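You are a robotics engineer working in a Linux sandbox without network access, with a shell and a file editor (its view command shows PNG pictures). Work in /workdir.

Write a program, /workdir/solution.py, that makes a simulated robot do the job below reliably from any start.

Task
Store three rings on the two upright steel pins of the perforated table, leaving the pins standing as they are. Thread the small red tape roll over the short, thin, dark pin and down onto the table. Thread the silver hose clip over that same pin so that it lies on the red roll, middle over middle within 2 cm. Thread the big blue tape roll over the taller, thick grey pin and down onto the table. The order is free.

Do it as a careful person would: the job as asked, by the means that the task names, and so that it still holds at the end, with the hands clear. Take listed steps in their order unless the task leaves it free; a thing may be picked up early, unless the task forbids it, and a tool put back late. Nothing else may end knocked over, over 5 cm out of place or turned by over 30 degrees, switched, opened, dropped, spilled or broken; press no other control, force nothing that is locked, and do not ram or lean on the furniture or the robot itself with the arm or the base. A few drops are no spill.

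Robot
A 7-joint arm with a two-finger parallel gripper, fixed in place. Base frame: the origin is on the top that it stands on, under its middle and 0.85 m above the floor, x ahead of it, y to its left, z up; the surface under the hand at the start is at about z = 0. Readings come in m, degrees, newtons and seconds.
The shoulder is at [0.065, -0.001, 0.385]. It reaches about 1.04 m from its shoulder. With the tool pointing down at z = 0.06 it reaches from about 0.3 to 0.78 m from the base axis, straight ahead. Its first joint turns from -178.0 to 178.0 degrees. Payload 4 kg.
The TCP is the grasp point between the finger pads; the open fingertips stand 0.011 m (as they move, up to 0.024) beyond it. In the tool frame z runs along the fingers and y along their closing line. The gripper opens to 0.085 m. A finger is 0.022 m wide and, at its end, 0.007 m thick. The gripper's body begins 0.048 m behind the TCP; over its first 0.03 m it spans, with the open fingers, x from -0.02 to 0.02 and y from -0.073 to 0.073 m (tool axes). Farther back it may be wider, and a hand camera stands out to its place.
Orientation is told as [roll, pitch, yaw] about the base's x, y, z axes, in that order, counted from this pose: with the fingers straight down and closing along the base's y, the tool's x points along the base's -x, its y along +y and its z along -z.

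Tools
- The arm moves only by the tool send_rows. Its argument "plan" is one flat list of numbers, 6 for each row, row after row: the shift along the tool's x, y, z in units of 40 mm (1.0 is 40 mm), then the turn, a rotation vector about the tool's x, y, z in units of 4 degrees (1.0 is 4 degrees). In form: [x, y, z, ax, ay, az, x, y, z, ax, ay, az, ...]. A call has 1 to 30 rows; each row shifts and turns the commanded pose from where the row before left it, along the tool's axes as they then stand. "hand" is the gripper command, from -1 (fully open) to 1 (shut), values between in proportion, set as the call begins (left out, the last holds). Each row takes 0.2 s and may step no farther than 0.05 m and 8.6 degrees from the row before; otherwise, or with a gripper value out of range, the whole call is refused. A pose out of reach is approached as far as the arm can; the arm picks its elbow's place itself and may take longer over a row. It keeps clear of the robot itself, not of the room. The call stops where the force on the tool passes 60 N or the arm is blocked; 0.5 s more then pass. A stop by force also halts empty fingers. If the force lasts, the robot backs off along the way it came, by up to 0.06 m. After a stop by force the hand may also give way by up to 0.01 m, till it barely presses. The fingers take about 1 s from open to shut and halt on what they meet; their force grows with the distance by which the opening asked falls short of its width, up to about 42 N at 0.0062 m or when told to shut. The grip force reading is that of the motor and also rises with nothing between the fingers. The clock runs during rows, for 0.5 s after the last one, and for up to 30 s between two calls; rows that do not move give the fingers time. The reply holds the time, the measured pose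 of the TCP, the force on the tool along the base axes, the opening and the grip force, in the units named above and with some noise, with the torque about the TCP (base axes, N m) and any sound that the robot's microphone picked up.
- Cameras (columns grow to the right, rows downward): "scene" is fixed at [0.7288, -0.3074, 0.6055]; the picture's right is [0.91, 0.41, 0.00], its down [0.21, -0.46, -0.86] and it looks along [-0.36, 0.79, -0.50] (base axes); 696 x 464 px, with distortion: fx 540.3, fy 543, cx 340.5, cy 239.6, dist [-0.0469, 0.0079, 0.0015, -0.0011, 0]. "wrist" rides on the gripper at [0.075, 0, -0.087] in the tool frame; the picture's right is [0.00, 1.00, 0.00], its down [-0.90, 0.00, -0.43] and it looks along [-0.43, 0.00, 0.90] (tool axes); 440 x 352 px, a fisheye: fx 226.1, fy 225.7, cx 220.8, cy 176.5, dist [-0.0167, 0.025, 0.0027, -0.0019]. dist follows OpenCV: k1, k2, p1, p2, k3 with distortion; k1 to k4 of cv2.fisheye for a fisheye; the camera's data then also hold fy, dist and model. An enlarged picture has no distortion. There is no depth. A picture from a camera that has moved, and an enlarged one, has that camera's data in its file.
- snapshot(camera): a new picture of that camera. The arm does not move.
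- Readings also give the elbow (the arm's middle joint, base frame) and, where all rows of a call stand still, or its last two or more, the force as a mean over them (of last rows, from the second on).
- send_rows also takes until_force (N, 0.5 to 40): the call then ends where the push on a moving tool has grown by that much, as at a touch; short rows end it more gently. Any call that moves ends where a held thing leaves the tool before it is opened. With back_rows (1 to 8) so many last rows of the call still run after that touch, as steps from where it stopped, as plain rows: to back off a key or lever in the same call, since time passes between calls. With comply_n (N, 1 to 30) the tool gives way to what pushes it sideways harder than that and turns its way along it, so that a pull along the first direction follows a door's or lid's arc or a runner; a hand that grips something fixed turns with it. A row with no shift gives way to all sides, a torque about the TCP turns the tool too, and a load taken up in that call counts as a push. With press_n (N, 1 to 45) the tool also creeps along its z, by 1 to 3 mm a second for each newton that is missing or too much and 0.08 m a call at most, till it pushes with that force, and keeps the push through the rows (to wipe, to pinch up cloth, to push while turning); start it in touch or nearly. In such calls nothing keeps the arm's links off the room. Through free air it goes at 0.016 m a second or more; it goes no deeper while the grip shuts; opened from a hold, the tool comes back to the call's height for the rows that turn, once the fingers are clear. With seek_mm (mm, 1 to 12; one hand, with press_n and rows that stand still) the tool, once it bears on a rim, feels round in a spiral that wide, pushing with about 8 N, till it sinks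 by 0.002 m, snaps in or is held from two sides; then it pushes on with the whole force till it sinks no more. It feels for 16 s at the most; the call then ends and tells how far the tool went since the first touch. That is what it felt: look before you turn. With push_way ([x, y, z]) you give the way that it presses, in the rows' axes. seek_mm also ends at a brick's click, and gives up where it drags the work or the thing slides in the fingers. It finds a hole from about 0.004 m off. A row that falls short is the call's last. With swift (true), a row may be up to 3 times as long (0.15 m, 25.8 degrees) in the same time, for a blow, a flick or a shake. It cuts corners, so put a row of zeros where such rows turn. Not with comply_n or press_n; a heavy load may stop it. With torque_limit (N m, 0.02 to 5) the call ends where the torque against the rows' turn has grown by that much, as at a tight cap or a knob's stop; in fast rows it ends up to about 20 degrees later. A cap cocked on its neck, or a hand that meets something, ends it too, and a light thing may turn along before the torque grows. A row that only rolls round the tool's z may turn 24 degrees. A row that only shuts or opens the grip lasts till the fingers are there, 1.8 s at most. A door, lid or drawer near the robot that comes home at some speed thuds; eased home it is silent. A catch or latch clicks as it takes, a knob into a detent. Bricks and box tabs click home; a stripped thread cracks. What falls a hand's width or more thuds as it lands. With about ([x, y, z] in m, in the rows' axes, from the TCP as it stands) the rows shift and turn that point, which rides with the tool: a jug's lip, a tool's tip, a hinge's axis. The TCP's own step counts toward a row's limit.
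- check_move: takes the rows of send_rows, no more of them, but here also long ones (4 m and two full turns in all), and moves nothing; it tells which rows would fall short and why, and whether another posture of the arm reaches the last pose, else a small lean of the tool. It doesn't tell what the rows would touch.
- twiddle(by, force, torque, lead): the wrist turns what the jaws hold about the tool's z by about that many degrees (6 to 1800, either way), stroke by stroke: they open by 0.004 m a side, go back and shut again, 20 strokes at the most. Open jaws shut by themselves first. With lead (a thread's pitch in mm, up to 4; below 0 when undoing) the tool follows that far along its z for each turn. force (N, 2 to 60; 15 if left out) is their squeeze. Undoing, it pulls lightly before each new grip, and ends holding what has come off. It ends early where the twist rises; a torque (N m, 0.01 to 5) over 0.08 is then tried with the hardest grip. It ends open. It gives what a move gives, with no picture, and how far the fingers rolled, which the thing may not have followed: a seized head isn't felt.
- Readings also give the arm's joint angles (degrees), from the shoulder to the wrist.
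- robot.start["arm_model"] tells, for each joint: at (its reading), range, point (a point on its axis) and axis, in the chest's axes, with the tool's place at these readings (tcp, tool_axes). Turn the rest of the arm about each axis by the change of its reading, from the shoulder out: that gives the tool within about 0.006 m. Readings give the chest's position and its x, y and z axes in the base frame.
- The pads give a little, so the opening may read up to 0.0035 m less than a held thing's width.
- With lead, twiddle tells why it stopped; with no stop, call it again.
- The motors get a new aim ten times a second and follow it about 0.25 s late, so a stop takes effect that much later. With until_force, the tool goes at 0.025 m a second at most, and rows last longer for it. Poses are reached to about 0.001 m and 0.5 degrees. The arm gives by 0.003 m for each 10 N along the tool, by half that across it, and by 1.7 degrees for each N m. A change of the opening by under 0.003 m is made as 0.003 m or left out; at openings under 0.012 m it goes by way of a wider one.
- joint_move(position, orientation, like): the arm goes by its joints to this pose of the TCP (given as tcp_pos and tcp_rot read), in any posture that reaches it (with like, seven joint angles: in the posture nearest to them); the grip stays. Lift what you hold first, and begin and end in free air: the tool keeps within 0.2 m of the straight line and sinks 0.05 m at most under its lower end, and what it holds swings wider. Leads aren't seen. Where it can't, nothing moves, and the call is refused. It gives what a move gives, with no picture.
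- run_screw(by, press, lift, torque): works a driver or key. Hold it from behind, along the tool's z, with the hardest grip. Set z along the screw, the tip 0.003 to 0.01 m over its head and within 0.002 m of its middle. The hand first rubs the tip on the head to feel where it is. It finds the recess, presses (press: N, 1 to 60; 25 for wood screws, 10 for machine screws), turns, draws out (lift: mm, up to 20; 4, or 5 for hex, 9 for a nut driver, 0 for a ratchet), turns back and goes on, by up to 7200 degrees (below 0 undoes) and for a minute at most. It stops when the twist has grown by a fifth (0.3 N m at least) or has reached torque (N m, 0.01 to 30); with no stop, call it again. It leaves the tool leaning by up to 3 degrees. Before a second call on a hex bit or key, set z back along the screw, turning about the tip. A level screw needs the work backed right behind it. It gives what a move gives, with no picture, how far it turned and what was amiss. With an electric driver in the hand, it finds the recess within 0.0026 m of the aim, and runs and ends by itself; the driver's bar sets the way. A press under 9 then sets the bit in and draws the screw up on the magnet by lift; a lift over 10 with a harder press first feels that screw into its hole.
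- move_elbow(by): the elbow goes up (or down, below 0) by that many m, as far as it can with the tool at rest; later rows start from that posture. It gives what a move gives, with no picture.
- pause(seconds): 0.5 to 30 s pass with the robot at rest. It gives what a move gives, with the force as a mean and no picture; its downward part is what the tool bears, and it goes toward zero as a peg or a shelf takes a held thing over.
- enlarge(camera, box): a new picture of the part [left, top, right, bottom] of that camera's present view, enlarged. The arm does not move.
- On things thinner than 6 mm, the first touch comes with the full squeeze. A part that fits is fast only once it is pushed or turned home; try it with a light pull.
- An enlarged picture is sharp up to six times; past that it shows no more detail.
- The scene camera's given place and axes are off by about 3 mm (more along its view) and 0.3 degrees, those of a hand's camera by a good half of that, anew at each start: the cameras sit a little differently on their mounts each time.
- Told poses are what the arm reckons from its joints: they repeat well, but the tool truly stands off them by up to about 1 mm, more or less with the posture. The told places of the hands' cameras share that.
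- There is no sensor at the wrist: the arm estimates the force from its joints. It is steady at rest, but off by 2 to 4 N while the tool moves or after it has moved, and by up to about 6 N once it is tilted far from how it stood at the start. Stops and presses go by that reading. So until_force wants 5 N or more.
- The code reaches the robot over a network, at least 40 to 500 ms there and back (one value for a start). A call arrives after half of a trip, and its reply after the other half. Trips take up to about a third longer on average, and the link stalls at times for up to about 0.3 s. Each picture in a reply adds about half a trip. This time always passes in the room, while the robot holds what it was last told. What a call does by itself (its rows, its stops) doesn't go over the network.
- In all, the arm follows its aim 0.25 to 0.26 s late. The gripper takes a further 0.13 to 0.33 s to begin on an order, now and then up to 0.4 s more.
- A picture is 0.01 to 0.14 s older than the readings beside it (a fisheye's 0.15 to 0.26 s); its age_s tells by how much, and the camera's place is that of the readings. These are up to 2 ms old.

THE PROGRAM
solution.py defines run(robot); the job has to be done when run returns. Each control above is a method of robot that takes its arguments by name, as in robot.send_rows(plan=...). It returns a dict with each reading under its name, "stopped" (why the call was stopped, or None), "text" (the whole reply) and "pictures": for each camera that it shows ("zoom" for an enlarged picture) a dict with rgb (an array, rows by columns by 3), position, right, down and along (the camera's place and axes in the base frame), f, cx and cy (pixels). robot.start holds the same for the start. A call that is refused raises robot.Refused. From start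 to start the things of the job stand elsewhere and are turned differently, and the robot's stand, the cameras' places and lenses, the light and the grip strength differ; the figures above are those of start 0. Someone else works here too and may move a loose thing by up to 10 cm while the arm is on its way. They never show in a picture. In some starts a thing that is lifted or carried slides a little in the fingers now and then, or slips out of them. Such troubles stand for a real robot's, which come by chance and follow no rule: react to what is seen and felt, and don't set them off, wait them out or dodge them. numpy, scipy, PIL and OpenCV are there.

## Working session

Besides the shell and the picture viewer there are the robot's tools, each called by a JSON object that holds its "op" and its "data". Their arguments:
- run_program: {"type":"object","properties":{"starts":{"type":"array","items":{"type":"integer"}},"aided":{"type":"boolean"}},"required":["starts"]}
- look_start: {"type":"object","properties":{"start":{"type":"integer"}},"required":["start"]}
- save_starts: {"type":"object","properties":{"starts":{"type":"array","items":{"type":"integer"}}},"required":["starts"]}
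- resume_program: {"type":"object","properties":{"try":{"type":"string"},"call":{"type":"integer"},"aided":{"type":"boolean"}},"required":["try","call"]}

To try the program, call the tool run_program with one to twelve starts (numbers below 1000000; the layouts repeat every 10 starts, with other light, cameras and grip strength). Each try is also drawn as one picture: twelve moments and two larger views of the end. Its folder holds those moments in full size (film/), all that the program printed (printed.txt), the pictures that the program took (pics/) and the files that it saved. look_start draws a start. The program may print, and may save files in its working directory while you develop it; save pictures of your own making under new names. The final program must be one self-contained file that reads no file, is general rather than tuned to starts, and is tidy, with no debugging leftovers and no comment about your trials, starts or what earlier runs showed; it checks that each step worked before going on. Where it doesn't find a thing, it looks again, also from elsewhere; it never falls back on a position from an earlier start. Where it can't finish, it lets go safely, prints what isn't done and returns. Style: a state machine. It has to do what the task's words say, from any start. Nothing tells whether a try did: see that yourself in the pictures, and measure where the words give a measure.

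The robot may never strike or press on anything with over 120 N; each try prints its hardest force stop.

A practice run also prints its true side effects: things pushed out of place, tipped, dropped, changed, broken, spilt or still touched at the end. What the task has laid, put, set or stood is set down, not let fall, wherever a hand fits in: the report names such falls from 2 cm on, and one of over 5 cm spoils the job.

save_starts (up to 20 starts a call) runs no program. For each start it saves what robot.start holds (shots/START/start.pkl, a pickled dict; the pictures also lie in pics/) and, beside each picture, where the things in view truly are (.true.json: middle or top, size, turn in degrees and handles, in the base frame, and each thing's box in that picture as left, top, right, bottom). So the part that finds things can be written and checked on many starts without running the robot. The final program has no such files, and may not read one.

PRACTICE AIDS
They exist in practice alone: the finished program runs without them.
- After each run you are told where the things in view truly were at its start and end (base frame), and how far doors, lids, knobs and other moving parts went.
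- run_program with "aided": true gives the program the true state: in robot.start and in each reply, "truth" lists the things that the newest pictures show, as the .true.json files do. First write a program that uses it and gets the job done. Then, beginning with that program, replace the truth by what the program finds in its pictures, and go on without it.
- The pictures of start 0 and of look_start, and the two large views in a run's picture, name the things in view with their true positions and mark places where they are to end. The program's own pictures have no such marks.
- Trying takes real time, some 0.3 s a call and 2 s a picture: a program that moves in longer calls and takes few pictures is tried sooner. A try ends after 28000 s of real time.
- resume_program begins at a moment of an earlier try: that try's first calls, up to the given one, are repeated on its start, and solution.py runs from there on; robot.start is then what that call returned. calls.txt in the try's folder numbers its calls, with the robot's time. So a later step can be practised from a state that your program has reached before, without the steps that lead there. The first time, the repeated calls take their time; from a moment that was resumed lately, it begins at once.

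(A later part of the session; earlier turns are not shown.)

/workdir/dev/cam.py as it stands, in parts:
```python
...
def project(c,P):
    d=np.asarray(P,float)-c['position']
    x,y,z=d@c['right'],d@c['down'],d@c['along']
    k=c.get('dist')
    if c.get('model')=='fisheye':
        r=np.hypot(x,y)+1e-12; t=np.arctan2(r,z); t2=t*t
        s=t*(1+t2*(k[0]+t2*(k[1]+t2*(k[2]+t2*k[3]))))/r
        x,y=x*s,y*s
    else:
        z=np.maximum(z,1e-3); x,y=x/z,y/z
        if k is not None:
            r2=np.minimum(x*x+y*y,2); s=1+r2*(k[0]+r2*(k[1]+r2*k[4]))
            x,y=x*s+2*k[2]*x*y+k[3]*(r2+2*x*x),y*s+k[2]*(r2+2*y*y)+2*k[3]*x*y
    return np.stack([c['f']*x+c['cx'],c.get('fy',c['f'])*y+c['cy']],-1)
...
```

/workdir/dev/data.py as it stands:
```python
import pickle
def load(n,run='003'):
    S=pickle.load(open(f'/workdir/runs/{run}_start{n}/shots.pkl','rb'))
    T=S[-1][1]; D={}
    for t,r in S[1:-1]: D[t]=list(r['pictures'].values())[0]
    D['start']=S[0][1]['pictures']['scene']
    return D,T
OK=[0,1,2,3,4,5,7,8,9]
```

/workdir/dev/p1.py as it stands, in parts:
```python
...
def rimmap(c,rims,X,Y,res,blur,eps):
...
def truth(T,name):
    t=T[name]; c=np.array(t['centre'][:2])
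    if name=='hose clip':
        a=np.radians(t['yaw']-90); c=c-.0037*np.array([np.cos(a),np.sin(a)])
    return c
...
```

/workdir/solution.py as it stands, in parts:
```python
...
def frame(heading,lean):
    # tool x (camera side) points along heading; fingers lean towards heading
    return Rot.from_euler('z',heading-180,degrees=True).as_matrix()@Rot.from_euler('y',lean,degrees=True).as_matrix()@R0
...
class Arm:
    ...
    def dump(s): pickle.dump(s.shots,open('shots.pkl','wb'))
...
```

```bash
cd /workdir; cat > dev/p2.py <<'EOF'
from p1 import *
res=.00125; X,Y=np.meshgrid(np.arange(.3,.8,res),np.arange(0,.78,res))
name='hose clip'
for rims,eps,blur,dil in [([(.0204,.012),(.0204,.001)],.012,.6,3),([(.0204,.012),(.0204,.001)],.006,.6,3),([(.0204,.012)],.006,.8,3),([(.0204,.012),(.0204,.001)],.006,1.,1),([(.0204,.012),(.0204,.001)],.003,.8,3)]:
    out=[]
    for n in OK:
        D,T=load(n); S=0;N=0
        for a in (22,36,50,64):
            m,ok=rimmap(D[f'zoom{a}'],rims,X,Y,res,blur,eps)
            S=S+cv2.dilate(m,cv2.getStructuringElement(cv2.MORPH_ELLIPSE,(dil,dil)))*ok; N=N+ok
        S=S/(N+.7); c=truth(T,name); near=np.hypot(X-c[0],Y-c[1])<.012
        for o,r in (('insulating tape',.045),('masking tape',.065),('long stop pin',.035),('short stop pin',.025)):
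            q=truth(T,o); S[np.hypot(X-q[0],Y-q[1])<r]=0
        k=np.argmax(np.where(near,-1,S))
        out.append(f"{S[near].max():.2f}/{S.flat[k]:.2f}")
    print(len(rims),eps,blur,dil,*out,f"({X.flat[k]:.2f},{Y.flat[k]:.2f})")
EOF
time python3 dev/p2.py
```

```text
2 0.012 0.6 3 0.48/0.28 0.56/0.30 0.60/0.30 0.54/0.40 0.39/0.31 0.51/0.31 0.48/0.29 0.64/0.33 0.39/0.31 (0.45,0.68)
2 0.006 0.6 3 0.50/0.32 0.59/0.34 0.65/0.38 0.58/0.47 0.44/0.38 0.55/0.39 0.53/0.37 0.69/0.43 0.43/0.34 (0.45,0.68)
1 0.006 0.8 3 0.73/0.45 0.66/0.37 0.70/0.51 0.67/0.51 0.50/0.45 0.64/0.49 0.61/0.41 0.70/0.51 0.54/0.36 (0.45,0.66)
2 0.006 1.0 1 0.50/0.30 0.58/0.31 0.65/0.34 0.55/0.45 0.42/0.36 0.52/0.37 0.52/0.34 0.68/0.37 0.42/0.31 (0.45,0.68)
2 0.003 0.8 3 0.52/0.34 0.60/0.36 0.67/0.41 0.59/0.50 0.45/0.40 0.56/0.43 0.54/0.40 0.71/0.47 0.46/0.36 (0.45,0.68)
real	1m13.429s
user	1m9.979s
sys	0m5.551s
```

```bash
mkdir -p /workdir/src; cd /workdir; cat > src/a_head.py <<'EOF'
"""Store two tape rolls and a hose clip on the upright pins of a perforated table.

The wrist camera finds the pins and rings by their circular rims and maps whatever else
stands on the table. A state machine then picks each ring, measures how it sits in the
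fingers, threads it down its pin until it bears, and inspects the result.

Lengths are in metres and angles in degrees, in the base frame unless said otherwise.
"""
from dataclasses import dataclass, replace
from enum import Enum, auto

import cv2
import numpy as np
from scipy import ndimage
from scipy.spatial.transform import Rotation

UP = np.array([0.0, 0.0, 1.0])


# ------------------------------------------------------------------ the things of the job

@dataclass(frozen=True)
class Shape:
    """An upright cylinder: a pin, or a ring if it has a bore."""
    name: str
    radius: float
    bore: float
    height: float
    rims: tuple          # radii of the circles that show on its top face
    tint: tuple = None   # weights of red, green and blue that single out its colour


RED = Shape("red tape roll", 0.031, 0.0175, 0.019, (0.0175, 0.0205, 0.031), (1.0, -1.0, 0.0))
BLUE = Shape("blue tape roll", 0.0555, 0.038, 0.025, (0.038, 0.041, 0.0555), (-1.0, 0.0, 1.0))
CLIP = Shape("hose clip", 0.0208, 0.020, 0.012, (0.0204,))
SHORT_PIN = Shape("short pin", 0.0125, 0.0, 0.040, (0.0122,))
TALL_PIN = Shape("tall pin", 0.020, 0.0, 0.075, (0.0197,))

PINS = (TALL_PIN, SHORT_PIN)
PIN_OF = {RED: SHORT_PIN, CLIP: SHORT_PIN, BLUE: TALL_PIN}
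SEAT_HEIGHT = {RED: 0.0, CLIP: RED.height, BLUE: 0.0}
HOUSING_REACH = 0.030    # from the clip's middle to the far side of its screw housing


@dataclass(frozen=True)
class Sighting:
    """Where a shape is: the middle of its top face and its axis."""
    top: np.ndarray
    axis: np.ndarray
    score: float = 0.0
    housing: np.ndarray = None   # unit vector towards the clip's screw housing

    @property
    def tilt(self):
        return np.degrees(np.arccos(np.clip(self.axis[2], -1, 1)))


# ------------------------------------------------------------------------------- geometry

def unit(vector):
    return vector / np.linalg.norm(vector, axis=-1, keepdims=True)


def direction(azimuth):
    """Level unit vector(s) at the given azimuth(s)."""
    angle = np.radians(azimuth)
    return np.stack([np.cos(angle), np.sin(angle), np.zeros_like(angle)], -1)


def azimuth_of(vector):
    return np.degrees(np.arctan2(vector[1], vector[0]))


def wrap(angle):
    return (angle + 180) % 360 - 180


def level_distance(a, b):
    return np.hypot(a[..., 0] - b[..., 0], a[..., 1] - b[..., 1])


def at_height(point, z):
    return np.array([point[0], point[1], z])


def turn(axis, angle):
    return Rotation.from_euler(axis, angle, degrees=True).as_matrix()


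def swing(start, end):
    """The least rotation that takes one unit vector to another."""
    return Rotation.align_vectors([end], [start])[0].as_matrix()


def attitude(heading, lean):
    """Tool axes with the camera towards `heading` and the fingers leaning that way."""
    return turn("z", heading) @ turn("y", -lean) @ np.diag([1.0, -1.0, -1.0])


@dataclass(frozen=True)
class Pose:
    """The TCP and the tool's axes (as columns)."""
    position: np.ndarray
    axes: np.ndarray

    @property
    def heading(self):
        return wrap(azimuth_of(self.axes[:, 1]) + 90)

    def shifted(self, shift):
        return Pose(self.position + shift, self.axes)

    def raised_to(self, z):
        return Pose(at_height(self.position, max(z, self.position[2])), self.axes)

    def to_base(self, points):
        return self.position + points @ self.axes.T

    def to_tool(self, points):
        return (points - self.position) @ self.axes

    def towards(self, goal, fractions):
        """Poses on the straight way to `goal`, turning with the camera away from the base."""
        start, end = (azimuth_of(p.position) + wrap(p.heading - azimuth_of(p.position))
                      for p in (self, goal))
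        first, last = turn("z", -start) @ self.axes, turn("z", -end) @ goal.axes
        rest = Rotation.from_matrix(first.T @ last).as_rotvec()
        return [Pose(self.position + s * (goal.position - self.position),
                     turn("z", start + s * (end - start)) @ first
                     @ Rotation.from_rotvec(s * rest).as_matrix()) for s in fractions]

EOF
cat > src/b_vision.py <<'EOF'

# --------------------------------------------------------------------------------- vision

def edge_field(rgb, faintest):
    """Edge direction at each pixel as (cos, sin) of twice its normal's angle.

    The vector has length one on a clean edge or line of either polarity, and fades where
    the relative slope of brightness falls under `faintest`.
    """
    image = np.sqrt(rgb.astype(np.float32) + 4)
    image = cv2.GaussianBlur(image / np.median(image[::4, ::4]), (0, 0), 0.7)
    gx, gy = cv2.Scharr(image, -1, 1, 0) / 32, cv2.Scharr(image, -1, 0, 1) / 32
    mean = np.full((1, 3), 1 / 3, np.float32)
    xx, yy, xy = (cv2.transform(product, mean) for product in (gx * gx, gy * gy, gx * gy))
    tensor = cv2.GaussianBlur(np.dstack([xx - yy, 2 * xy, xx + yy]), (0, 0), 0.8)
    return tensor[..., :2] / (tensor[..., 2:] + faintest ** 2)


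def tint_share(shape, rgb):
    """How clearly (0 to 1) each pixel has the shape's colour."""
    rgb = rgb.astype(np.float32)
    return np.clip(rgb @ np.float32(shape.tint) / (rgb.max(-1) + 10) * 6 - 1.3, 0, 1)


class View:
    """A picture of the wrist camera, whole (fisheye) or enlarged (pinhole)."""

    def __init__(self, picture, tool_axes, mount_error=np.zeros(3)):
        self.rgb = np.ascontiguousarray(picture["rgb"])
        self.tool_axes = tool_axes
        self.position = np.array(picture["position"]) + tool_axes @ mount_error
        self.axes = np.array([picture["right"], picture["down"], picture["along"]]).T
        self.focal = np.array([picture["f"], picture.get("fy", picture["f"])])
        self.centre = np.array([picture["cx"], picture["cy"]])
        self.fisheye = picture["dist"] if picture.get("model") == "fisheye" else None

    @property
    def size(self):
        return np.array(self.rgb.shape[1::-1])

    def project(self, points):
        local = np.float32(points - self.position) @ np.float32(self.axes)
        x, y, z = local[..., 0], local[..., 1], local[..., 2]
        if self.fisheye is None:
            scale = 1 / np.maximum(z, 1e-3)
        else:
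            off_axis = np.hypot(x, y) + 1e-9
            angle = np.arctan2(off_axis, z)
            series = np.float32([*self.fisheye[::-1], 1])
            scale = angle * np.polyval(series, angle ** 2) / off_axis
        return np.dstack([np.float32(f) * v * scale + np.float32(c) for f, v, c
                          in zip(self.focal, (x, y), self.centre)]).reshape(*z.shape, 2)

    def covers(self, pixels):
        u, v = pixels[..., 0], pixels[..., 1]
        return (u >= 0) & (v >= 0) & (u <= self.size[0] - 1) & (v <= self.size[1] - 1)

    def colours(self, points):
        """The picture's colour at a 2-D array of points, and which of them are in view."""
        pixels = self.project(points)
        rgb = cv2.remap(self.rgb, pixels, None, cv2.INTER_CUBIC, borderMode=cv2.BORDER_REPLICATE)
        return rgb, self.covers(pixels)


def level_grid(low, high, step, z):
    x, y = np.meshgrid(np.arange(low[0], high[0], step), np.arange(low[1], high[1], step),
                       indexing="ij")
    return np.dstack([x, y, np.full_like(x, z)])


def rim_map(shape, view, grid, step):
    """How well the shape's top face fits the view, for each middle on a level grid."""
    rgb, seen = view.colours(grid)
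    field = edge_field(rgb, 0.007) * seen[..., None]
    half = int(shape.radius / step) + 2
    a, b = np.meshgrid(*[np.arange(-half, half + 1) * step] * 2)
    radius, angle = np.hypot(a, b), 2 * np.arctan2(b, a)
    rims = [np.maximum(0, step - abs(radius - rim)) for rim in shape.rims]
    weight = np.mean([rim / rim.sum() for rim in rims], 0)
    score = (cv2.filter2D(field[..., 0], -1, weight * np.cos(angle))
             + cv2.filter2D(field[..., 1], -1, weight * np.sin(angle)))
    if shape.tint:
        face = (radius > shape.rims[1]) & (radius < shape.radius)
        colour = cv2.filter2D(tint_share(shape, rgb) * seen, -1, face / face.sum())
        score = (score + 1) / 2 * np.sqrt(np.maximum(colour, 0))
    return score, seen


def candidates(shape, views, low, high, taken, count, z=0.0, step=0.00125):
    """The likeliest places of a shape that stands at height z, best first.

    `taken` lists (point, radius) of the spots where it cannot be.
    """
    grid = level_grid(low, high, step, z + shape.height)
    total, votes = np.zeros(grid.shape[:2]), np.zeros(grid.shape[:2])
    for view in views:
        rows, columns = np.nonzero(view.covers(view.project(grid[::8, ::8])))
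        if len(rows) > 50:
            part = np.s_[8 * rows.min():8 * rows.max() + 8, 8 * columns.min():8 * columns.max() + 8]
            score, seen = rim_map(shape, view, grid[part], step)
            total[part] += cv2.dilate(score, np.ones((3, 3))) * seen
            votes[part] += seen
    total /= votes + 0.5
    for point, radius in taken:
        total[level_distance(grid, point) < radius] = 0
    found = []
    while len(found) < count and total.max() > 0.2:
        best = grid[np.unravel_index(total.argmax(), total.shape)]
        found.append(Sighting(best, UP, total.max()))
        total[level_distance(grid, best) < shape.radius + 0.01] = 0
    return found


def ring_frames(axes):
    """Two unit vectors across each axis."""
    first = unit(np.cross(axes, [0.0, 1.0, 0.0]))
    return first, np.cross(axes, first)


def outline_support(shape, view, field, tops, axes):
    """Mean agreement of the picture's edges with the shape's visible rims, for many poses."""
    angle = np.linspace(0, 2 * np.pi, 48, endpoint=False)[:, None]
    first, second = ring_frames(axes)
    outward = first[:, None] * np.cos(angle) + second[:, None] * np.sin(angle)
    circles = [(rim, 0.0, 0) for rim in shape.rims] + [(shape.radius, shape.height, 1)]
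    if shape.bore:
        circles.append((shape.bore, shape.height, -1))
    total, weights = 0, 0
    for radius, depth, facing in circles:
        points = (tops - depth * axes)[:, None] + radius * outward
        pixels = view.project(points)
        step = np.roll(pixels, 1, 1) - np.roll(pixels, -1, 1)
        du, dv = step[..., 0], step[..., 1]
        edge = cv2.remap(field, pixels, None, cv2.INTER_LINEAR)
        agreement = ((edge[..., 0] * (dv * dv - du * du) - edge[..., 1] * 2 * du * dv)
                     / (du * du + dv * dv + 1e-9))
        weight = np.ones_like(agreement)
        if facing:
            weight *= 0.5 * (facing * np.einsum("ijk,ijk->ij", view.position - points, outward) > 0)
        total, weights = total + (agreement * weight).sum(1), weights + weight.sum(1)
    return total / weights


def fit(shape, view, guess, across, along, tilt):
    """Refine a sighting by a shrinking random search for the best outline.

    `across` and `along` are its uncertainty about the line of sight (with `along` zero it
    keeps its height), and `tilt` that of its axis.
    """
    random = np.random.default_rng(0)
    field = edge_field(view.rgb, 0.004)
    sight = guess.top - view.position
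    pixels_per_m = view.focal[0] / (sight @ view.axes[:, 2])
    moves = np.array([*ring_frames(guess.axis), unit(sight)])
    spread = np.array([across, across, along, np.radians(tilt), np.radians(tilt)])
    jitter = np.minimum(spread, [0.0015, 0.0015, 0.006, 0.12, 0.12])
    crowd = np.vstack([np.zeros(5), random.normal(size=(3000, 5)) * spread])
    for scale in 0.8 ** np.arange(14):
        blurred = cv2.GaussianBlur(field, (0, 0), max(0.0016 * scale * pixels_per_m, 0.8))
        tops = guess.top + crowd[:, :3] @ moves
        axes = unit(guess.axis + crowd[:, 3:] @ moves[:2])
        scores = outline_support(shape, view, blurred, tops, axes)
        order = np.argsort(-scores)[:30]
        parents = crowd[order]
        children = np.repeat(parents, 15, 0)
        crowd = np.vstack([parents, children + random.normal(size=children.shape) * jitter * scale])
    best = order[0]
    return Sighting(tops[best], axes[best], scores[best])


def housing_direction(view, clip):
    """The side on which the clip's shiny screw housing stands out from its band."""
    angle = np.radians(np.arange(0, 360, 3))[:, None]
    first, second = ring_frames(clip.axis)
    outward = first * np.cos(angle) + second * np.sin(angle)
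    radii = np.linspace(CLIP.radius + 0.002, HOUSING_REACH, 24)[:, None]
    rgb, _ = view.colours(clip.top - 0.003 * clip.axis + outward[:, None] * radii)
    grey = rgb.min(2).astype(float)
    shine = np.minimum(np.maximum(grey / np.median(grey) - 1.1, 0).mean(1), 0.25)
    return outward[ndimage.gaussian_filter1d(shine, 6, mode="wrap").argmax()]

EOF
cat > dev/p3.py <<'EOF'
import sys,time; sys.path.insert(0,'dev')
from data import *; from p1 import truth
exec(open('src/a_head.py').read()+open('src/b_vision.py').read())
NM={'insulating tape':RED,'masking tape':BLUE,'hose clip':CLIP,'short stop pin':SHORT_PIN,'long stop pin':TALL_PIN}
np.set_printoptions(precision=1,suppress=True)
for name,sh in NM.items():
    out=[]; t0=time.time()
    for n in OK:
        D,T=load(n); v=View(D['close '+name],np.eye(3)); c=np.r_[truth(T,name),sh.height]
        cand=candidates(sh,[v],c-.05,c+.05,[],1,step=.0005)[0]
        s=fit(sh,v,cand,.002,.006,8) if sh.bore else fit(sh,v,cand,.002,0,0)
        h=''
        if sh is CLIP: h=' h%.0f'%wrap(azimuth_of(housing_direction(v,s))-T[name]['yaw']+90)
        out.append(f"{(s.top-c)*1000} t{s.tilt:.0f} {cand.score:.2f} {s.score:.2f}{h}|")
    print(name,'%.1fs'%((time.time()-t0)/9),*out)
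EOF
python3 dev/p3.py
```

```text
insulating tape 0.5s [-2.3 -1.   1.4] t1 0.66 0.96| [-1.3  2.5 -1. ] t1 0.66 0.97| [-1.2 -0.1  2.4] t1 0.65 0.96| [-0.2 -0.5 -2.6] t1 0.65 0.97| [ 0.3 -0.2 -1.5] t0 0.66 0.96| [-2.1  0.2 -2.6] t1 0.65 0.94| [ 1.6 -0.8  0.2] t1 0.66 0.97| [1.  2.2 0.3] t1 0.66 0.96| [0.9 1.5 3.3] t1 0.65 0.95|
masking tape 0.5s [-3.2 -1.7  3.4] t2 0.59 0.95| [-1.5  2.6  1.7] t1 0.60 0.93| [-0.8  0.4  4.8] t0 0.56 0.94| [ 0.3 -0.6 -0.1] t2 0.60 0.93| [ 1.  -0.   1.1] t1 0.59 0.94| [-1.6 -0.2 -0.4] t0 0.60 0.92| [0.5 1.2 2.8] t1 0.59 0.96| [-0.2  3.   4.2] t1 0.58 0.94| [-0.  -1.2  4.5] t1 0.57 0.94|
hose clip 0.3s [-2.4 -1.1 10.7] t3 0.65 0.97 h1| [-2.6  0.6  5.4] t4 0.63 0.93 h-4| [-1.7 -2.6  8.5] t2 0.64 0.93 h-3| [-0.7 -1.   4.5] t4 0.63 0.92 h-4| [-0.7  0.8  5.1] t6 0.65 0.97 h7| [-3.1 -0.6  3.1] t3 0.60 0.88 h1| [0.9 1.4 7.1] t5 0.66 0.98 h6| [-0.9  1.3 -1.5] t12 0.64 0.92 h-2| [-0.7  1.   9.9] t5 0.65 0.94 h3|
short stop pin 0.2s [-2.1 -0.9  0. ] t0 0.65 0.98| [-1.8  2.4  0. ] t0 0.65 0.98| [-1.3 -0.3  0. ] t0 0.65 0.97| [ 0.1 -0.3  0. ] t0 0.64 0.98| [-0.4  1.1  0. ] t0 0.65 0.98| [-1.5 -0.4  0. ] t0 0.64 0.97| [1.4 1.2 0. ] t0 0.65 0.98| [-0.5  2.1  0. ] t0 0.65 0.98| [0.7 2.6 0. ] t0 0.65 0.97|
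long stop pin 0.2s [-2.  -2.1  0. ] t0 0.65 0.97| [-2.1  1.6  0. ] t0 0.64 0.97| [-1.  -1.3  0. ] t0 0.65 0.98| [0.  0.1 0. ] t0 0.63 0.95| [-0.5  0.8  0. ] t0 0.63 0.95| [-1.8 -1.1  0. ] t0 0.63 0.96| [0.9 1.4 0. ] t0 0.64 0.98| [-1.6  1.5  0. ] t0 0.64 0.97| [-0.7  1.6  0. ] t0 0.65 0.97|
```

```bash
cd /workdir; python3 - <<'EOF'
import re
s=open('src/a_head.py').read()
s=s.replace('''0.0555, 0.038, 0.025, (0.038, 0.041, 0.0555)''','''0.056, 0.0384, 0.025, (0.0384, 0.0414, 0.056)''')
s=s.replace('''0.0208, 0.020, 0.012, (0.0204,))''','''0.021, 0.0201, 0.012, (0.0201, 0.021))''')
open('src/a_head.py','w').write(s)
EOF
cat > src/c_map.py <<'EOF'

def mount_error(looks):
    """Solve for the wrist camera's offset on its mount from sightings of the pins.

    `looks` lists (pin, view, sighting). Returns the offset along the tool's axes, the
    pins' places and the largest disagreement that remains.
    """
    rows = [np.eye(3, 3 + 2 * len(PINS)) * 0.2]
    values = [np.zeros(3)]
    for pin, view, sighting in looks:
        ray = sighting.top - view.position
        onto_level = np.eye(2, 3) - np.outer(ray[:2] / ray[2], UP)
        place = np.eye(2, 2 * len(PINS), 2 * PINS.index(pin))
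        rows.append(np.hstack([-onto_level @ view.tool_axes, place]))
        values.append(sighting.top[:2])
    rows, values = np.vstack(rows), np.concatenate(values)
    solution = np.linalg.lstsq(rows, values, rcond=None)[0]
    places = {pin: at_height(xy, pin.height) for pin, xy in zip(PINS, solution[3:].reshape(-1, 2))}
    return solution[:3], places, np.abs(rows @ solution - values)[3:].max()


def height_map(views, low, high, cell):
    """Heights of what stands on the table, by plane-sweep stereo; zero where nothing shows."""
    return np.zeros(level_grid(low, high, cell, 0).shape[:2])

EOF
cat > src/d_plan.py <<'EOF'

# ------------------------------------------------------------------- the hand and the room

FULL_GAP = 0.085
PAD_WIDTH = 0.022
PAD_GIVE = 0.0035


def fingertip(gap):
    """How far the fingertips stand beyond the TCP; they swing forward as they shut."""
    return np.sqrt(0.0575 ** 2 - (gap / 2 - 0.0055) ** 2) - 0.033


def hand_spheres(gap):
    """The hand as spheres (x, y, z, radius) in the tool frame."""
    tip, pad = fingertip(gap), gap / 2
    finger = np.array([
        (0.011, pad, tip), (0.011, pad + 0.008, tip), (0.011, pad + 0.015, tip - 0.008),
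        (0.0135, pad + 0.016, tip - 0.030), (0.0135, pad + 0.033, tip - 0.044),
        (0.0135, pad + 0.034, tip - 0.055), (0.008, pad + 0.036, tip - 0.057),
        (0.008, 0.066 + 0.08 * gap, -0.066 - 0.15 * gap), (0.02, 0.04, -0.09)])
    edge = np.vstack([np.linspace(a, b, 4, endpoint=False) for a, b in zip(finger, finger[1:])])
    skin = np.vstack([edge * (x, y, 1) for x in (-1, 0, 1) for y in (-1, 1)])
    body = [(0, 0, z, 0.042) for z in np.arange(-0.10, -0.2, -0.02)]
    back_box = [(-0.048, y, z, 0.016) for y in (-0.01, 0.01) for z in (-0.08, -0.10, -0.12)]
    camera = [(0.08, 0, -0.10, 0.027)] + [(0.06, y, -0.14, 0.03) for y in (-0.025, 0.025)]
    return np.vstack([np.c_[skin, np.zeros(len(skin))], body, back_box, camera])


@dataclass(frozen=True)
class Hold:
    """How a ring sits in the fingers: its top middle and axis in the tool frame."""
    ring: Shape
    top: np.ndarray
    axis: np.ndarray
    gap: float

    @classmethod
    def planned(cls, ring, lean, side, width, tip_height):
        """A grip `width` wide with the fingertips `tip_height` over the ring's foot.

        With `side` zero the fingers span the ring, else they pinch its wall on that side.
        """
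        axes, slope = attitude(0, lean), max(np.tan(np.radians(lean)), 1e-6)
        depth = ring.height - tip_height
        low_corner = axes @ (-PAD_WIDTH / 2, 0, fingertip(width))
        ahead = (min(PAD_WIDTH * np.cos(np.radians(lean)), depth / slope) - depth * slope) / 2
        top = low_corner + (ahead, side * (ring.radius - width / 2), depth)
        return cls(ring, top @ axes, UP @ axes, width)

    @property
    def side(self):
        return np.sign(self.top[1]) if self.ring is BLUE else 0

    @cached_property
    def level_axes(self):
        axes = attitude(0, 0)
        return swing(axes @ self.axis, UP) @ axes

    @cached_property
    def spheres(self):
        """The ring's wall as spheres in the tool frame."""
        first, second = ring_frames(self.axis)
        around = direction(np.arange(0, 360, 10.0))[:, :2] @ np.array([first, second])
        size = min(0.009, self.ring.height / 2)
        reach = HOUSING_REACH if self.ring is CLIP else self.ring.radius
        centres = self.top - (self.ring.height - size) * self.axis + (reach - size) * around
        return np.c_[centres, np.full(len(centres), size)]

    def pose(self, top, heading, axis=UP):
        """The tool pose that puts the ring's top middle at `top`, along `axis`."""
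        axes = turn("z", heading) @ self.level_axes
        if axis is not UP:
            axes = swing(UP, axis) @ axes
        return Pose(top - axes @ self.top, axes)

    def sighting(self, pose):
        return Sighting(pose.to_base(self.top), pose.axes @ self.axis)


class Room:
    """What is known to stand on the table, and how near the robot comes to it."""
    CELL = 0.005

    def __init__(self, arm_model, chest):
        joints = np.array(arm_model["point"]) + chest
        self.shoulder = at_height(joints[0], joints[1, 2])
        self.upper_arm = np.linalg.norm(joints[3] - joints[1])
        self.forearm = np.linalg.norm(joints[5] - joints[3])
        self.hand_length = np.linalg.norm(np.add(arm_model["tcp"], chest) - joints[5])
        self.things = {}
        self.bumps = []
        self.corner = self.distances = None

    def bearing(self, point):
        return azimuth_of(point - self.shoulder)

    def set_clutter(self, heights, low):
        """Keep the distance from all in a height map that is not a thing of the job."""
        grid = level_grid(low, low + self.CELL * (np.array(heights.shape) - 0.5), self.CELL, 0)
        for shape, sighting in self.things.items():
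            heights = heights * (level_distance(grid, sighting.top) > shape.radius + 0.022)
        free = heights[..., None] <= np.arange(0, 0.42, self.CELL)
        self.corner = at_height(low, 0)
        self.distances = np.float32(ndimage.distance_transform_edt(free)) * self.CELL

    def cylinders(self, ignore):
        """(middle of the top, radius, bore) of each known obstacle."""
        for shape, seen in self.things.items():
            if shape not in ignore:
                yield seen.top + UP * shape.radius * np.sin(np.radians(seen.tilt)), shape.radius, shape.bore
                if shape is CLIP and seen.housing is not None:
                    yield seen.top + 0.019 * seen.housing, 0.014, 0
        for point in self.bumps:
            yield point, 0.005, 0

    def clearance(self, centres, radii=0.0, ignore=()):
        """The least distance from some spheres to any obstacle."""
        least = 0.1
        if self.distances is not None:
            cells = ((centres - self.corner) / self.CELL).T
            distances = ndimage.map_coordinates(self.distances, cells, order=1, mode="nearest")
            least = min(least, (np.where(distances > 0, distances, -1e-3) - radii).min())
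        for top, radius, bore in self.cylinders(ignore):
            off_axis = level_distance(centres, top)
            beside = np.maximum(off_axis - radius, bore - off_axis if bore else -1)
            above = centres[:, 2] - top[2]
            outside = np.hypot(np.maximum(beside, 0), np.maximum(above, 0))
            least = min(least, (np.where(outside > 0, outside, np.maximum(beside, above)) - radii).min())
        return least

    def wrist_and_elbow(self, pose):
        """The arm's outer joints with the elbow up, and how much reach it has to spare."""
        wrist = pose.position - self.hand_length * pose.axes[:, 2]
        span = np.linalg.norm(wrist - self.shoulder)
        out = (wrist - self.shoulder) / span
        along = (span ** 2 + self.upper_arm ** 2 - self.forearm ** 2) / (2 * span)
        rise = np.sqrt(max(self.upper_arm ** 2 - along ** 2, 0))
        elbow = self.shoulder + along * out + rise * unit(UP - out * out[2])
        return wrist, elbow, min(self.upper_arm + self.forearm - span, span - 0.28)

    def robot_clearance(self, pose, spheres, ignore=()):
        """Clearance of the hand (given as spheres) and, with a margin, of the arm behind it."""
        wrist, elbow, _ = self.wrist_and_elbow(pose)
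        links = np.vstack([np.linspace(pose.to_base(UP * -0.2), wrist, 5), np.linspace(wrist, elbow, 6)])
        radii = np.r_[spheres[:, 3], np.linspace(0.055, 0.075, 5), np.linspace(0.075, 0.11, 6)]
        return self.clearance(np.vstack([pose.to_base(spheres[:, :3]), links]), radii, ignore)

    def cost(self, pose, spheres, ignore=(), floor=0.0):
        """How awkward a pose is; infinite if it is out of reach or collides."""
        wrist, elbow, spare = self.wrist_and_elbow(pose)
        lowest = (pose.to_base(spheres[:, :3])[:, 2] - spheres[:, 3]).min()
        if spare < 0.008 or lowest < floor:
            return np.inf
        clearance = self.robot_clearance(pose, spheres, ignore)
        if clearance <= 0:
            return np.inf
        wrist_bend = np.degrees(np.arccos(np.clip(unit(wrist - elbow) @ pose.axes[:, 2], -1, 1)))
        twist = wrap(pose.heading - self.bearing(pose.position))
        return (8 * np.exp(-clearance / 0.006) + 8 * np.exp(-spare / 0.012)
                + 2 * np.exp(-(wrist_bend / 18) ** 2) + (twist / 110) ** 2)


# ------------------------------------------------------------------------------- planning

TWISTS = np.arange(-90, 91, 10)
LEANS = {RED: range(0, 46, 5), CLIP: range(0, 46, 5), BLUE: (35, 40, 45)}
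IDEAL_LEAN = {RED: 10, CLIP: 10, BLUE: 40}
TIP_HEIGHT = {RED: 0.003, CLIP: 0.002, BLUE: 0.006}
GRIP_WIDTH = {RED: 0.062, CLIP: 0.042, BLUE: 0.021}
APPROACH_GAP = {RED: 0.080, CLIP: 0.064, BLUE: 0.043}
RELEASE_SLACK = {RED: 0.010, CLIP: 0.010, BLUE: 0.005}
LINKAGE_OFFSET = np.array([0.012, 0.008, 0.0])


def seat_top(hold, pin_top, heading, share=1.0):
    """Where the held ring's top middle goes on its pin.

    A ring held by its wall goes off centre, which keeps the finger's linkage off the pin.
    """
    offset = LINKAGE_OFFSET * (abs(hold.side), hold.side, 0) * share
    return at_height(pin_top, SEAT_HEIGHT[hold.ring] + hold.ring.height) - turn("z", heading) @ offset


def plan_threading(room, hold):
    """The best heading for setting the held ring down on its pin, as (cost, heading)."""
    ring, pin = hold.ring, PIN_OF[hold.ring]
    pin_top = room.things[pin].top
    hand = np.vstack([hand_spheres(hold.gap), hand_spheres(hold.gap + RELEASE_SLACK[ring])])
    below = (RED,) if ring is CLIP else ()
    options = []
    for heading in room.bearing(pin_top) + TWISTS:
        pose = hold.pose(seat_top(hold, pin_top, heading), heading)
        cost = room.cost(pose, hand, (ring, pin, *below), SEAT_HEIGHT[ring] - 0.004)
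        wall = room.clearance(pose.to_base(hold.spheres[:, :3]), hold.spheres[:, 3], (ring, pin, *below))
        options.append((cost + 4 * np.exp(-wall / 0.006) if wall > -0.001 else np.inf, heading))
    return min(options)


def housing_grip(sighting, heading):
    """Cost and width of a grip across the clip, given where its screw housing lies."""
    off_line = abs(wrap(2 * (azimuth_of(sighting.housing) - heading - 90))) / 2
    cost = np.interp(off_line, [0, 12, 25, 50, 65, 90], [2.5, 2.5, 5, 5, 0.3, 0])
    return cost, off_line < 55


def plan_grip(room, ring, threaded=True):
    """The best way to take a ring, as (hold, tool pose), or None if there is none."""
    seen = room.things[ring]
    axis = seen.axis if seen.tilt > 6 else UP
    best_cost, best = np.inf, None
    for lean, side, extra in product(LEANS[ring], (-1, 1) if ring is BLUE else (0,), (0, 0.003)):
        hold = Hold.planned(ring, lean, side, GRIP_WIDTH[ring], TIP_HEIGHT[ring] + extra)
        base_cost = ((lean - IDEAL_LEAN[ring]) / 25) ** 2 + 1000 * extra
        if threaded and base_cost < best_cost:
            base_cost += plan_threading(room, hold)[0]
        if base_cost >= best_cost:
            continue
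        hand = np.vstack([hand_spheres(hold.gap), hand_spheres(APPROACH_GAP[ring])])
        for heading in room.bearing(seen.top) + TWISTS:
            cost, top = base_cost, seen.top
            if ring is CLIP:
                awkward, on_housing = housing_grip(seen, heading)
                across = direction(heading + 90)
                cost += awkward
                top = top + on_housing * 0.0035 * np.sign(across @ seen.housing) * across
            pose = hold.pose(top, heading, axis)
            cost += room.cost(pose, hand, (ring,), 0.0005)
            if cost < best_cost:
                best_cost, best = cost, (hold, pose)
    return best


def plan_route(room, start, goal, spheres, ignore):
    """Waypoints of the lowest clear way between two poses, bending aside where that helps."""
    across = direction(azimuth_of(goal.position - start.position) + 90)
    for z, aside in product(np.arange(0, 0.42, 0.02), (0, 0.05, -0.05, 0.10, -0.10)):
        first, last = start.raised_to(z), goal.raised_to(z)
        bend = [first.towards(last, [0.5])[0].shifted(aside * across)] if aside else []
        corners = [first, *bend, last]
        poses = (pose for a, b in zip(corners, corners[1:]) for pose in a.towards(b, np.linspace(0, 1, 14)))
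        if all(room.wrist_and_elbow(pose)[2] > 0.004 and room.robot_clearance(pose, spheres, ignore) > 0.008
               for pose in poses):
            return [*corners, goal]
    return None

EOF
cat > src/e_arm.py <<'EOF'

# -------------------------------------------------------------------------------- the arm

class Stuck(Exception):
    """The arm did not get where it was sent."""


class Arm:
    """Straight moves, the gripper and the wrist camera."""
    ROW_TIME = 0.2
    MAX_ROWS = 30

    def __init__(self, robot):
        self.robot = robot
        self.reading = robot.start
        self.mount_error = np.zeros(3)
        self._first_picture = robot.start["pictures"]["wrist"]
        view = View(self._first_picture, self.pose.axes)
        self.camera_place = self.pose.to_tool(view.position)
        self.camera_axes = self.pose.axes.T @ view.axes

    @property
    def pose(self):
        axes = turn("xyz", self.reading["tcp_rot"]) @ np.diag([-1.0, 1.0, -1.0])
        return Pose(np.array(self.reading["tcp_pos"]), axes)

    @property
    def gap(self):
        return self.reading["finger_gap"]

    @property
    def holds_something(self):
        return self.reading["gripper_force"] > 5 and self.gap > 0.008

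    def _follow(self, poses, **options):
        """Send the poses as rows; tells whether the last one was reached without a stop."""
        for first in range(0, len(poses), self.MAX_ROWS):
            part = poses[first:first + self.MAX_ROWS]
            plan = []
            for a, b in zip([self.pose, *part], part):
                plan += [*a.to_tool(b.position) / 0.04,
                         *Rotation.from_matrix(a.axes.T @ b.axes).as_rotvec(degrees=True) / 4]
            self.reading = self.robot.send_rows(plan=[float(v) for v in plan], **options)
            miss = Rotation.from_matrix(self.pose.axes.T @ part[-1].axes).magnitude()
            if (self.reading["stopped"] or miss > np.radians(2.2)
                    or np.linalg.norm(self.pose.position - part[-1].position) > 0.007):
                return False
        return True

    def move(self, goal, speed=0.2):
        """Glide to a pose through free air."""
        start = self.pose
        marks = start.towards(goal, np.linspace(0, 1, 7))
        angle = sum(Rotation.from_matrix(a.axes.T @ b.axes).magnitude() for a, b in zip(marks, marks[1:]))
        rows = max(np.linalg.norm(goal.position - start.position) / (speed * self.ROW_TIME),
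                   np.degrees(angle) / 6)
        if rows < 0.01:
            return
        s = np.linspace(0, 1, int(1.5 * rows) + 3)[1:]
        if not self._follow(start.towards(goal, s * s * (3 - 2 * s)) + [goal]):
            raise Stuck(self.reading["stopped"] or "a pose is out of reach")

    def feel(self, goal, step, force):
        """Creep to a pose in steps; tells whether it got there without meeting `force`."""
        rows = int(np.linalg.norm(goal.position - self.pose.position) / step) + 1
        return self._follow(self.pose.towards(goal, np.linspace(0, 1, rows + 1)[1:]), until_force=force)

    def set_posture(self, goal, joints):
        """Go to a pose by the joints, in the posture nearest to the given one."""
        angles = Rotation.from_matrix(goal.axes @ np.diag([-1.0, 1.0, -1.0])).as_euler("xyz", degrees=True)
        self.reading = self.robot.joint_move(position=goal.position.tolist(), orientation=angles.tolist(),
                                             like=[float(v) for v in joints])

    def open(self, gap):
        self.reading = self.robot.send_rows(plan=[0.0] * 6, hand=float(np.clip(1 - 2 * gap / FULL_GAP, -1, 1)))

    def shut(self):
        self.open(0.0)

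    def look(self):
        picture = self.robot.snapshot(camera="wrist")["pictures"]["wrist"]
        return View(picture, self.pose.axes, self.mount_error)

    def look_at(self, point, radius):
        """An enlarged picture of a ball around a point."""
        pose = self.pose
        right, down, along = (pose.axes @ self.camera_axes).T
        whole = View({**self._first_picture, "position": pose.to_base(self.camera_place),
                      "right": right, "down": down, "along": along}, pose.axes, self.mount_error)
        pixels = whole.project(point + radius * np.array([right, -right, down, -down]))
        middle = np.clip((pixels.min(0) + pixels.max(0)) / 2, 30, whole.size - 30)
        half = np.maximum(np.ptp(pixels, axis=0) / 2, 30)
        box = [*np.maximum(middle - half, 0), *np.minimum(middle + half, whole.size)]
        picture = self.robot.enlarge(camera="wrist", box=[int(v) for v in box])["pictures"]["zoom"]
        return View(picture, pose.axes, self.mount_error)

EOF
cat > src/f_job.py <<'EOF'

# ---------------------------------------------------------------------- the state machine

class State(Enum):
    SURVEY = auto()
    FIND_PINS = auto()
    CHOOSE = auto()
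    LOCATE = auto()
    PICK = auto()
    CARRY = auto()
    THREAD = auto()
    RELEASE = auto()
    CHECK = auto()
    PUT_DOWN = auto()
    RECOVER = auto()
    REVIEW = auto()
    FINISH = auto()
    DONE = auto()


SWEEPS = ((8, 22, 36, 50, 64), (71, 57, 43, 29, 15), (1, -13, -27, -41), (78, 92))
MAP_LOW, MAP_HIGH = np.array([-0.1, -0.6]), np.array([1.0, 1.0])
SURE = 0.6            # least outline score of a sighting that is believed
MAX_ATTEMPTS = 7      # for each ring
CARRY_HEIGHT = 0.035  # of a ring's foot over the table
HOVER_GAP = 0.012     # of a ring's foot over its pin


class Job:
    def __init__(self, robot):
        self.robot = robot
        self.arm = Arm(robot)
        self.room = Room(robot.start["arm_model"], robot.start["chest position"])
        self.sweeps_done = 0
        self.wide_views, self.search_views = [], []
        self.stored = set()
        self.attempts = dict.fromkeys(PIN_OF, 0)
        self.ring = self.hold = None

    def run(self):
        state = State.SURVEY
        while state is not State.DONE:
            state = getattr(self, state.name.lower())()

    # ---- moving and looking

    def station(self, bearing, radius=0.46, z=0.35, lean=22):
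        return Pose(at_height(self.room.shoulder, z) + radius * direction(bearing), attitude(bearing, lean))

    def travel(self, goal):
        """Go to a pose around or over all that is known to stand in the way."""
        spheres, ignore, speed = hand_spheres(self.arm.gap), (), 0.2
        if self.hold:
            spheres, ignore, speed = np.vstack([spheres, self.hold.spheres]), (self.ring,), 0.12
        route = plan_route(self.room, self.arm.pose, goal, spheres, ignore)
        if route is None:
            raise Stuck("no clear way")
        for pose in route:
            self.arm.move(pose, speed)

    def viewpoint(self, target, twist=0, styles=((0, -20), (20, 20), (30, 20), (40, 20)), distance=0.21):
        """A clear pose from which the camera sees the target a little from the side.

        `styles` lists (lean of the tool, slant of the line of sight) to choose from.
        """
        options = []
        hand = hand_spheres(FULL_GAP)
        for (lean, slant), change, farther in product(styles, (0, 25, -25, 50, -50), (0, 0.05, 0.12, 0.2)):
            heading = self.room.bearing(target) + np.clip(twist + change, -90, 90)
            camera = target - (distance + farther) * attitude(heading, slant)[:, 2]
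            axes = attitude(heading, lean)
            pose = Pose(camera - axes @ self.arm.camera_place, axes)
            if self.room.robot_clearance(pose, hand) > 0.015:
                cost = self.room.cost(pose, hand, floor=0.05) + abs(change) / 15 + 30 * farther
                options.append((cost, pose))
        cost, pose = min(options, key=lambda option: option[0], default=(np.inf, None))
        return pose if np.isfinite(cost) else None

    def taken(self, shape):
        """Spots that other things fill, where a search for this shape would be misled."""
        return [(seen.top, 0.6 * other.radius if shape in PIN_OF else other.radius)
                for other, seen in self.room.things.items()
                if other is not shape and not shape.tint]

    def measure(self, shape, guess, slack=0.02):
        """Look for a shape close to a guess from where the arm is; returns (view, sighting)."""
        view = self.arm.look_at(guess.top, shape.radius + slack + 0.008)
        found = candidates(shape, [view], guess.top - shape.radius - slack - 0.01,
                           guess.top + shape.radius + slack + 0.01, [], 1, guess.top[2] - shape.height, 0.0006)
        start = found[0] if found else guess
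        seen = fit(shape, view, start, 0.002, 0.006, 6) if shape.bore else fit(shape, view, start, 0.002, 0, 0)
        if shape is CLIP:
            seen = replace(seen, housing=housing_direction(view, seen))
        return view, seen

    def inspect(self, shape, guess, twist=0, **options):
        pose = self.viewpoint(guess.top, twist, **options)
        if pose is None:
            return None, replace(guess, score=0.0)
        self.travel(pose)
        return self.measure(shape, guess)

    def measure_hold(self):
        guess = self.hold.sighting(self.arm.pose)
        view = self.arm.look_at(guess.top, self.ring.radius + 0.014)
        seen = fit(self.ring, view, guess, 0.004, 0.005, 8)
        pose = self.arm.pose
        self.hold = Hold(self.ring, pose.to_tool(seen.top), seen.axis @ pose.axes, self.arm.gap + PAD_GIVE / 2)
        return view, seen

    # ---- states

    def survey(self):
        bearings = SWEEPS[self.sweeps_done]
        self.arm.move(self.arm.pose.raised_to(0.40))
        self.arm.set_posture(self.station(bearings[0], z=0.40), [bearings[0], 8, 0, 105, 0, 45, 0])
        for bearing in bearings:
            self.arm.move(self.station(bearing))
            self.wide_views.append(self.arm.look())
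            self.search_views.append(self.arm.look_at(at_height(self.room.shoulder, 0) + 0.66 * direction(bearing), 0.25))
            if bearing != bearings[-1]:
                self.arm.move(self.station((bearing + bearings[bearings.index(bearing) + 1]) / 2, 0.33, 0.42, 0))
                self.wide_views.append(self.arm.look())
        self.sweeps_done += 1
        return State.FIND_PINS

    def find_pins(self):
        room = self.room
        for shape in (RED, BLUE, *PINS, CLIP):
            found = candidates(shape, self.search_views, MAP_LOW, MAP_HIGH, self.taken(shape), 3)
            room.things[shape] = found[0]
        looks = []
        for pin in PINS:
            for twist, styles in ((60, ((0, -20),)), (-60, ((0, -20),)), (0, ((20, 20),))):
                view, seen = self.inspect(pin, room.things[pin], twist, styles=styles)
                looks.append((pin, view, seen))
        self.arm.mount_error, places, misfit = mount_error(looks)
        for pin in PINS:
            room.things[pin] = Sighting(places[pin], UP, 1.0)
        return State.CHOOSE

    def choose(self):
        todo = [ring for ring in PIN_OF if ring not in self.stored]
        if not todo:
            return State.FINISH
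        self.ring = todo[0]
        return State.LOCATE

    def locate(self):
        self.arm.open(FULL_GAP)
        view, seen = self.inspect(self.ring, self.room.things[self.ring])
        if seen.score < SURE:
            return State.FINISH
        self.room.things[self.ring] = seen
        return State.PICK

    def pick(self):
        ring, arm = self.ring, self.arm
        seen = self.room.things[ring]
        self.room.things[ring] = seen = replace(seen, top=at_height(seen.top, ring.height), axis=UP)
        hold, pose = plan_grip(self.room, ring)
        arm.open(APPROACH_GAP[ring])
        self.travel(pose.shifted(UP * 0.045))
        self.measure(ring, seen, 0.01)
        arm.feel(pose, 0.005, 8)
        arm.shut()
        self.hold = hold
        arm.move(arm.pose.shifted(UP * CARRY_HEIGHT), 0.06)
        self.measure_hold()
        return State.CARRY

    def carry(self):
        pin = PIN_OF[self.ring]
        pin_top = self.room.things[pin].top
        cost, self.heading = plan_threading(self.room, self.hold)
        hover = at_height(seat_top(self.hold, pin_top, self.heading, 0.6), pin.height + HOVER_GAP + self.ring.height)
        self.travel(self.hold.pose(hover, self.heading))
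        return State.THREAD

    def thread(self):
        ring, arm = self.ring, self.arm
        pin = PIN_OF[ring]
        pin_top = self.room.things[pin].top
        view, seen = self.measure_hold()
        fit(pin, view, self.room.things[pin], 0.002, 0, 0)
        entry = seat_top(self.hold, pin_top, self.heading, 0.6)
        seat = seat_top(self.hold, pin_top, self.heading)
        arm.move(self.hold.pose(at_height(entry, pin.height + 0.008 + ring.height), self.heading), 0.05)
        arm.feel(self.hold.pose(at_height(entry, pin.height - 0.006 + ring.height), self.heading), 0.003, 7)
        if ring is BLUE:
            arm.feel(self.hold.pose(at_height(seat, pin.height - 0.02 + ring.height), self.heading), 0.004, 7)
        arm.feel(self.hold.pose(seat + UP * 0.004, self.heading), 0.004, 7)
        self.measure_hold()
        arm.feel(self.hold.pose(seat - UP * 0.005, self.heading), 0.001, 6)
        return State.RELEASE

    def release(self):
        arm = self.arm
        self.room.things[self.ring] = self.hold.sighting(arm.pose)
        arm.open(arm.gap + PAD_GIVE + RELEASE_SLACK[self.ring])
        self.hold = None
        arm.feel(arm.pose.shifted(UP * (PIN_OF[self.ring].height + 0.02)), 0.005, 10)
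        arm.open(FULL_GAP)
        return State.CHECK

    def check(self):
        view, seen = self.inspect(self.ring, self.room.things[self.ring])
        fit(PIN_OF[self.ring], view, self.room.things[PIN_OF[self.ring]], 0.002, 0, 0)
        self.stored.add(self.ring)
        return State.CHOOSE

    def finish(self):
        self.arm.move(self.arm.pose.raised_to(0.25))
        return State.DONE


def run(robot):
    Job(robot).run()
EOF
cat > src/z_dev.py <<'EOF'


# ======== development logging (not part of the final program)
import pickle as _pk, time as _tm, traceback as _tb
_L = []; _D = []; _T = {}
def _f(v):
    if isinstance(v, Sighting): return f"[{_f(v.top)} tilt{v.tilt:.0f} s{v.score:.2f}" + (f" h{azimuth_of(v.housing):.0f}]" if v.housing is not None else "]")
    if isinstance(v, Pose): return f"<{_f(v.position)} h{v.heading:.0f} l{np.degrees(np.arccos(min(1,-v.axes[2,2]))):.0f}>"
    if isinstance(v, Hold): return f"Hold({_f(v.top)} ax{np.round(v.axis,2).tolist()} gap{v.gap*1000:.1f})"
    if isinstance(v, Shape): return v.name
    if isinstance(v, View): return "view"
    if isinstance(v, np.ndarray): return "(" + ",".join(f"{x*1000:.1f}" for x in v.ravel()[:6]) + ")"
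    if isinstance(v, (tuple, list)): return "(" + " ".join(_f(x) for x in v[:6]) + ")"
    if isinstance(v, dict): return "{" + " ".join(_f(k) + ":" + _f(x) for k, x in v.items()) + "}"
    if isinstance(v, (float, np.floating)): return f"{v:.4g}"
    return str(v)[:40]
def _log(s):
    _L.append(s); open("log.txt", "a").write(s + "\n")
_NAMES = {RED: "insulating tape", BLUE: "masking tape", CLIP: "hose clip", SHORT_PIN: "short stop pin", TALL_PIN: "long stop pin"}
def _truth(shape):
    t = _T.get(_NAMES[shape])
    if not t: return ""
    c = np.array(t["centre"], float); c[2] += t["size"][2] / 2
    if shape is CLIP: c -= 0.0037 * direction(t["yaw"] - 90.0)
    return f" TRUE {_f(c)} tilt{t['tilt']} yaw{t['yaw']}"
class _Spy:
    def __init__(s, r): s._r = r; s.start = r.start; s.Refused = r.Refused; s.n = 0
    def __getattr__(s, name):
        def call(**kw):
            r = getattr(s._r, name)(**kw); s.n += 1
            _T.update({t["name"]: t for t in r.get("truth", [])})
            if "tcp_pos" in r:
                o = {k: (round(v, 2) if isinstance(v, float) else v) for k, v in kw.items() if k in ("hand", "until_force")}
                _log(f"    #{s.n} t{r['t']} {name[:4]} n{len(kw.get('plan', []))//6} {o or ''} {_f(np.array(r['tcp_pos']))} {r['tcp_rot']} F{r['contact_force']} gap{r['finger_gap']*1000:.1f}/{r['gripper_force']} q{[round(q) for q in r['joint angles']]} {r['stopped'] or ''} {r.get('sound', '')}")
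            else: _log(f"    #{s.n} {name} {kw.get('box', '')}")
            return r
        return call
def _wrap(name, keep=False):
    fn = globals()[name]
    def w(*a, **k):
        t = _tm.process_time(); r = fn(*a, **k)
        sh = a[0] if isinstance(a[0], Shape) else None
        _log(f"  {name} {sh.name if sh else ''} -> {_f(r)}{_truth(sh) if sh and name == 'fit' else ''} {_tm.process_time()-t:.1f}s")
        if keep: _D.append((name, [dict(vars(x)) if isinstance(x, (View, Sighting)) else x.name if isinstance(x, Shape) else x for x in a], dict(vars(r)), dict(_T), _L[-1], _S[0]))
        return r
    globals()[name] = w
_S = [""]
_wrap("fit", True)
for _n in ("candidates", "mount_error", "plan_grip"): _wrap(_n)
def _state(name):
    fn = getattr(Job, name)
    def w(s):
        _S[0] = name
        _log(f"== {name.upper()} {s.ring.name if s.ring else ''} t{s.arm.reading['t']} {_f(s.hold) if s.hold else ''}")
        return fn(s)
    setattr(Job, name, w)
for _s in State:
    if hasattr(Job, _s.name.lower()): _state(_s.name.lower())
def run(robot):
    job = Job(_Spy(robot))
    try: job.run()
    finally:
        _pk.dump(dict(fits=_D, wide=[vars(v) for v in job.wide_views], search=[vars(v) for v in job.search_views], truth=_T), open("dev.pkl", "wb"))
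EOF
sed -i 's/^from enum import Enum, auto/from enum import Enum, auto\nfrom functools import cached_property\nfrom itertools import product/' src/a_head.py
cat > dev/build.sh <<'EOF'
#!/bin/bash
cd /workdir
cat src/[a-f]_*.py > solution.py
cp solution.py dev/sol.py
[ "$1" = dev ] && cat src/z_dev.py >> solution.py
python3 -c "import ast;ast.parse(open('solution.py').read())" && wc -l solution.py
EOF
chmod +x dev/build.sh; dev/build.sh dev
```

```text
962 solution.py
```

{"op": "run_program", "data": {"starts": [0], "aided": true}}

```text
start 0: the program crashed; ended at 146 s after 84 calls; force stops 0; side effects: none; picture: runs/004_start0/film.png
truly, at the start (base frame, m): insulating tape middle [0.542, 0.24, 0.01], turned -17.0 degrees; short stop pin middle [0.5, 0.4, 0.005], turned 90.0 degrees; hose clip middle [0.616, 0.572, 0.006], turned -178.0 degrees; masking tape middle [0.635, 0.465, 0.013], turned -79.0 degrees; long stop pin middle [0.35, 0.55, 0.023], turned 90.0 degrees; worn copper nozzle middle [0.091, 0.543, 0.04], turned -59.0 degrees; flange nut middle [0.05, 0.25, 0.052], turned 90.0 degrees; touch sensor switch middle [0.196, 0.614, 0.072], slid to 0.0 (shut 0.0, open 0.012); strap clamp middle [0.041, 0.248, 0.014], turned 102.0 degrees; laser cladding head middle [0.214, 0.617, 0.042], turned -59.0 degrees; grey metal block middle [0.315, 0.166, 0.144], turned 90.0 degrees
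truly, at the end (base frame, m): insulating tape middle [0.5, 0.399, 0.01], turned -2.0 degrees; short stop pin middle [0.5, 0.4, 0.005], turned 90.0 degrees; hose clip middle [0.595, 0.578, 0.006], turned 142.0 degrees; masking tape middle [0.635, 0.465, 0.013], turned -79.0 degrees; long stop pin middle [0.35, 0.55, 0.023], turned 90.0 degrees; fibre dust cap middle [0.309, 0.676, 0.04], turned -59.0 degrees; laser cladding head middle [0.214, 0.617, 0.042], turned -59.0 degrees; touch sensor switch middle [0.196, 0.614, 0.072], slid to 0.0 (shut 0.0, open 0.012)
truly, parts that move: touch sensor switch slides from 0 (shut) to 12 (open) mm: 0 at the start, 0 to 0 on the way, 0 at the end
Traceback (most recent call last):
  File "solution.py", line 960, in run
    try: job.run()
         ~~~~~~~^^
  File "solution.py", line 724, in run
    state = getattr(self, state.name.lower())()
  File "solution.py", line 954, in w
    return fn(s)
  File "solution.py", line 858, in carry
    self.travel(self.hold.pose(hover, self.heading))
    ~~~~~~~~~~~^^^^^^^^^^^^^^^^^^^^^^^^^^^^^^^^^^^^^
  File "solution.py", line 740, in travel
    self.arm.move(pose, speed)
    ~~~~~~~~~~~~~^^^^^^^^^^^^^
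  File "solution.py", line 646, in move
    raise Stuck(self.reading["stopped"] or "a pose is out of reach")
<run_path>.Stuck: stopped in row 4: the held thing left the tool; the commanded pose is now the measured one
```

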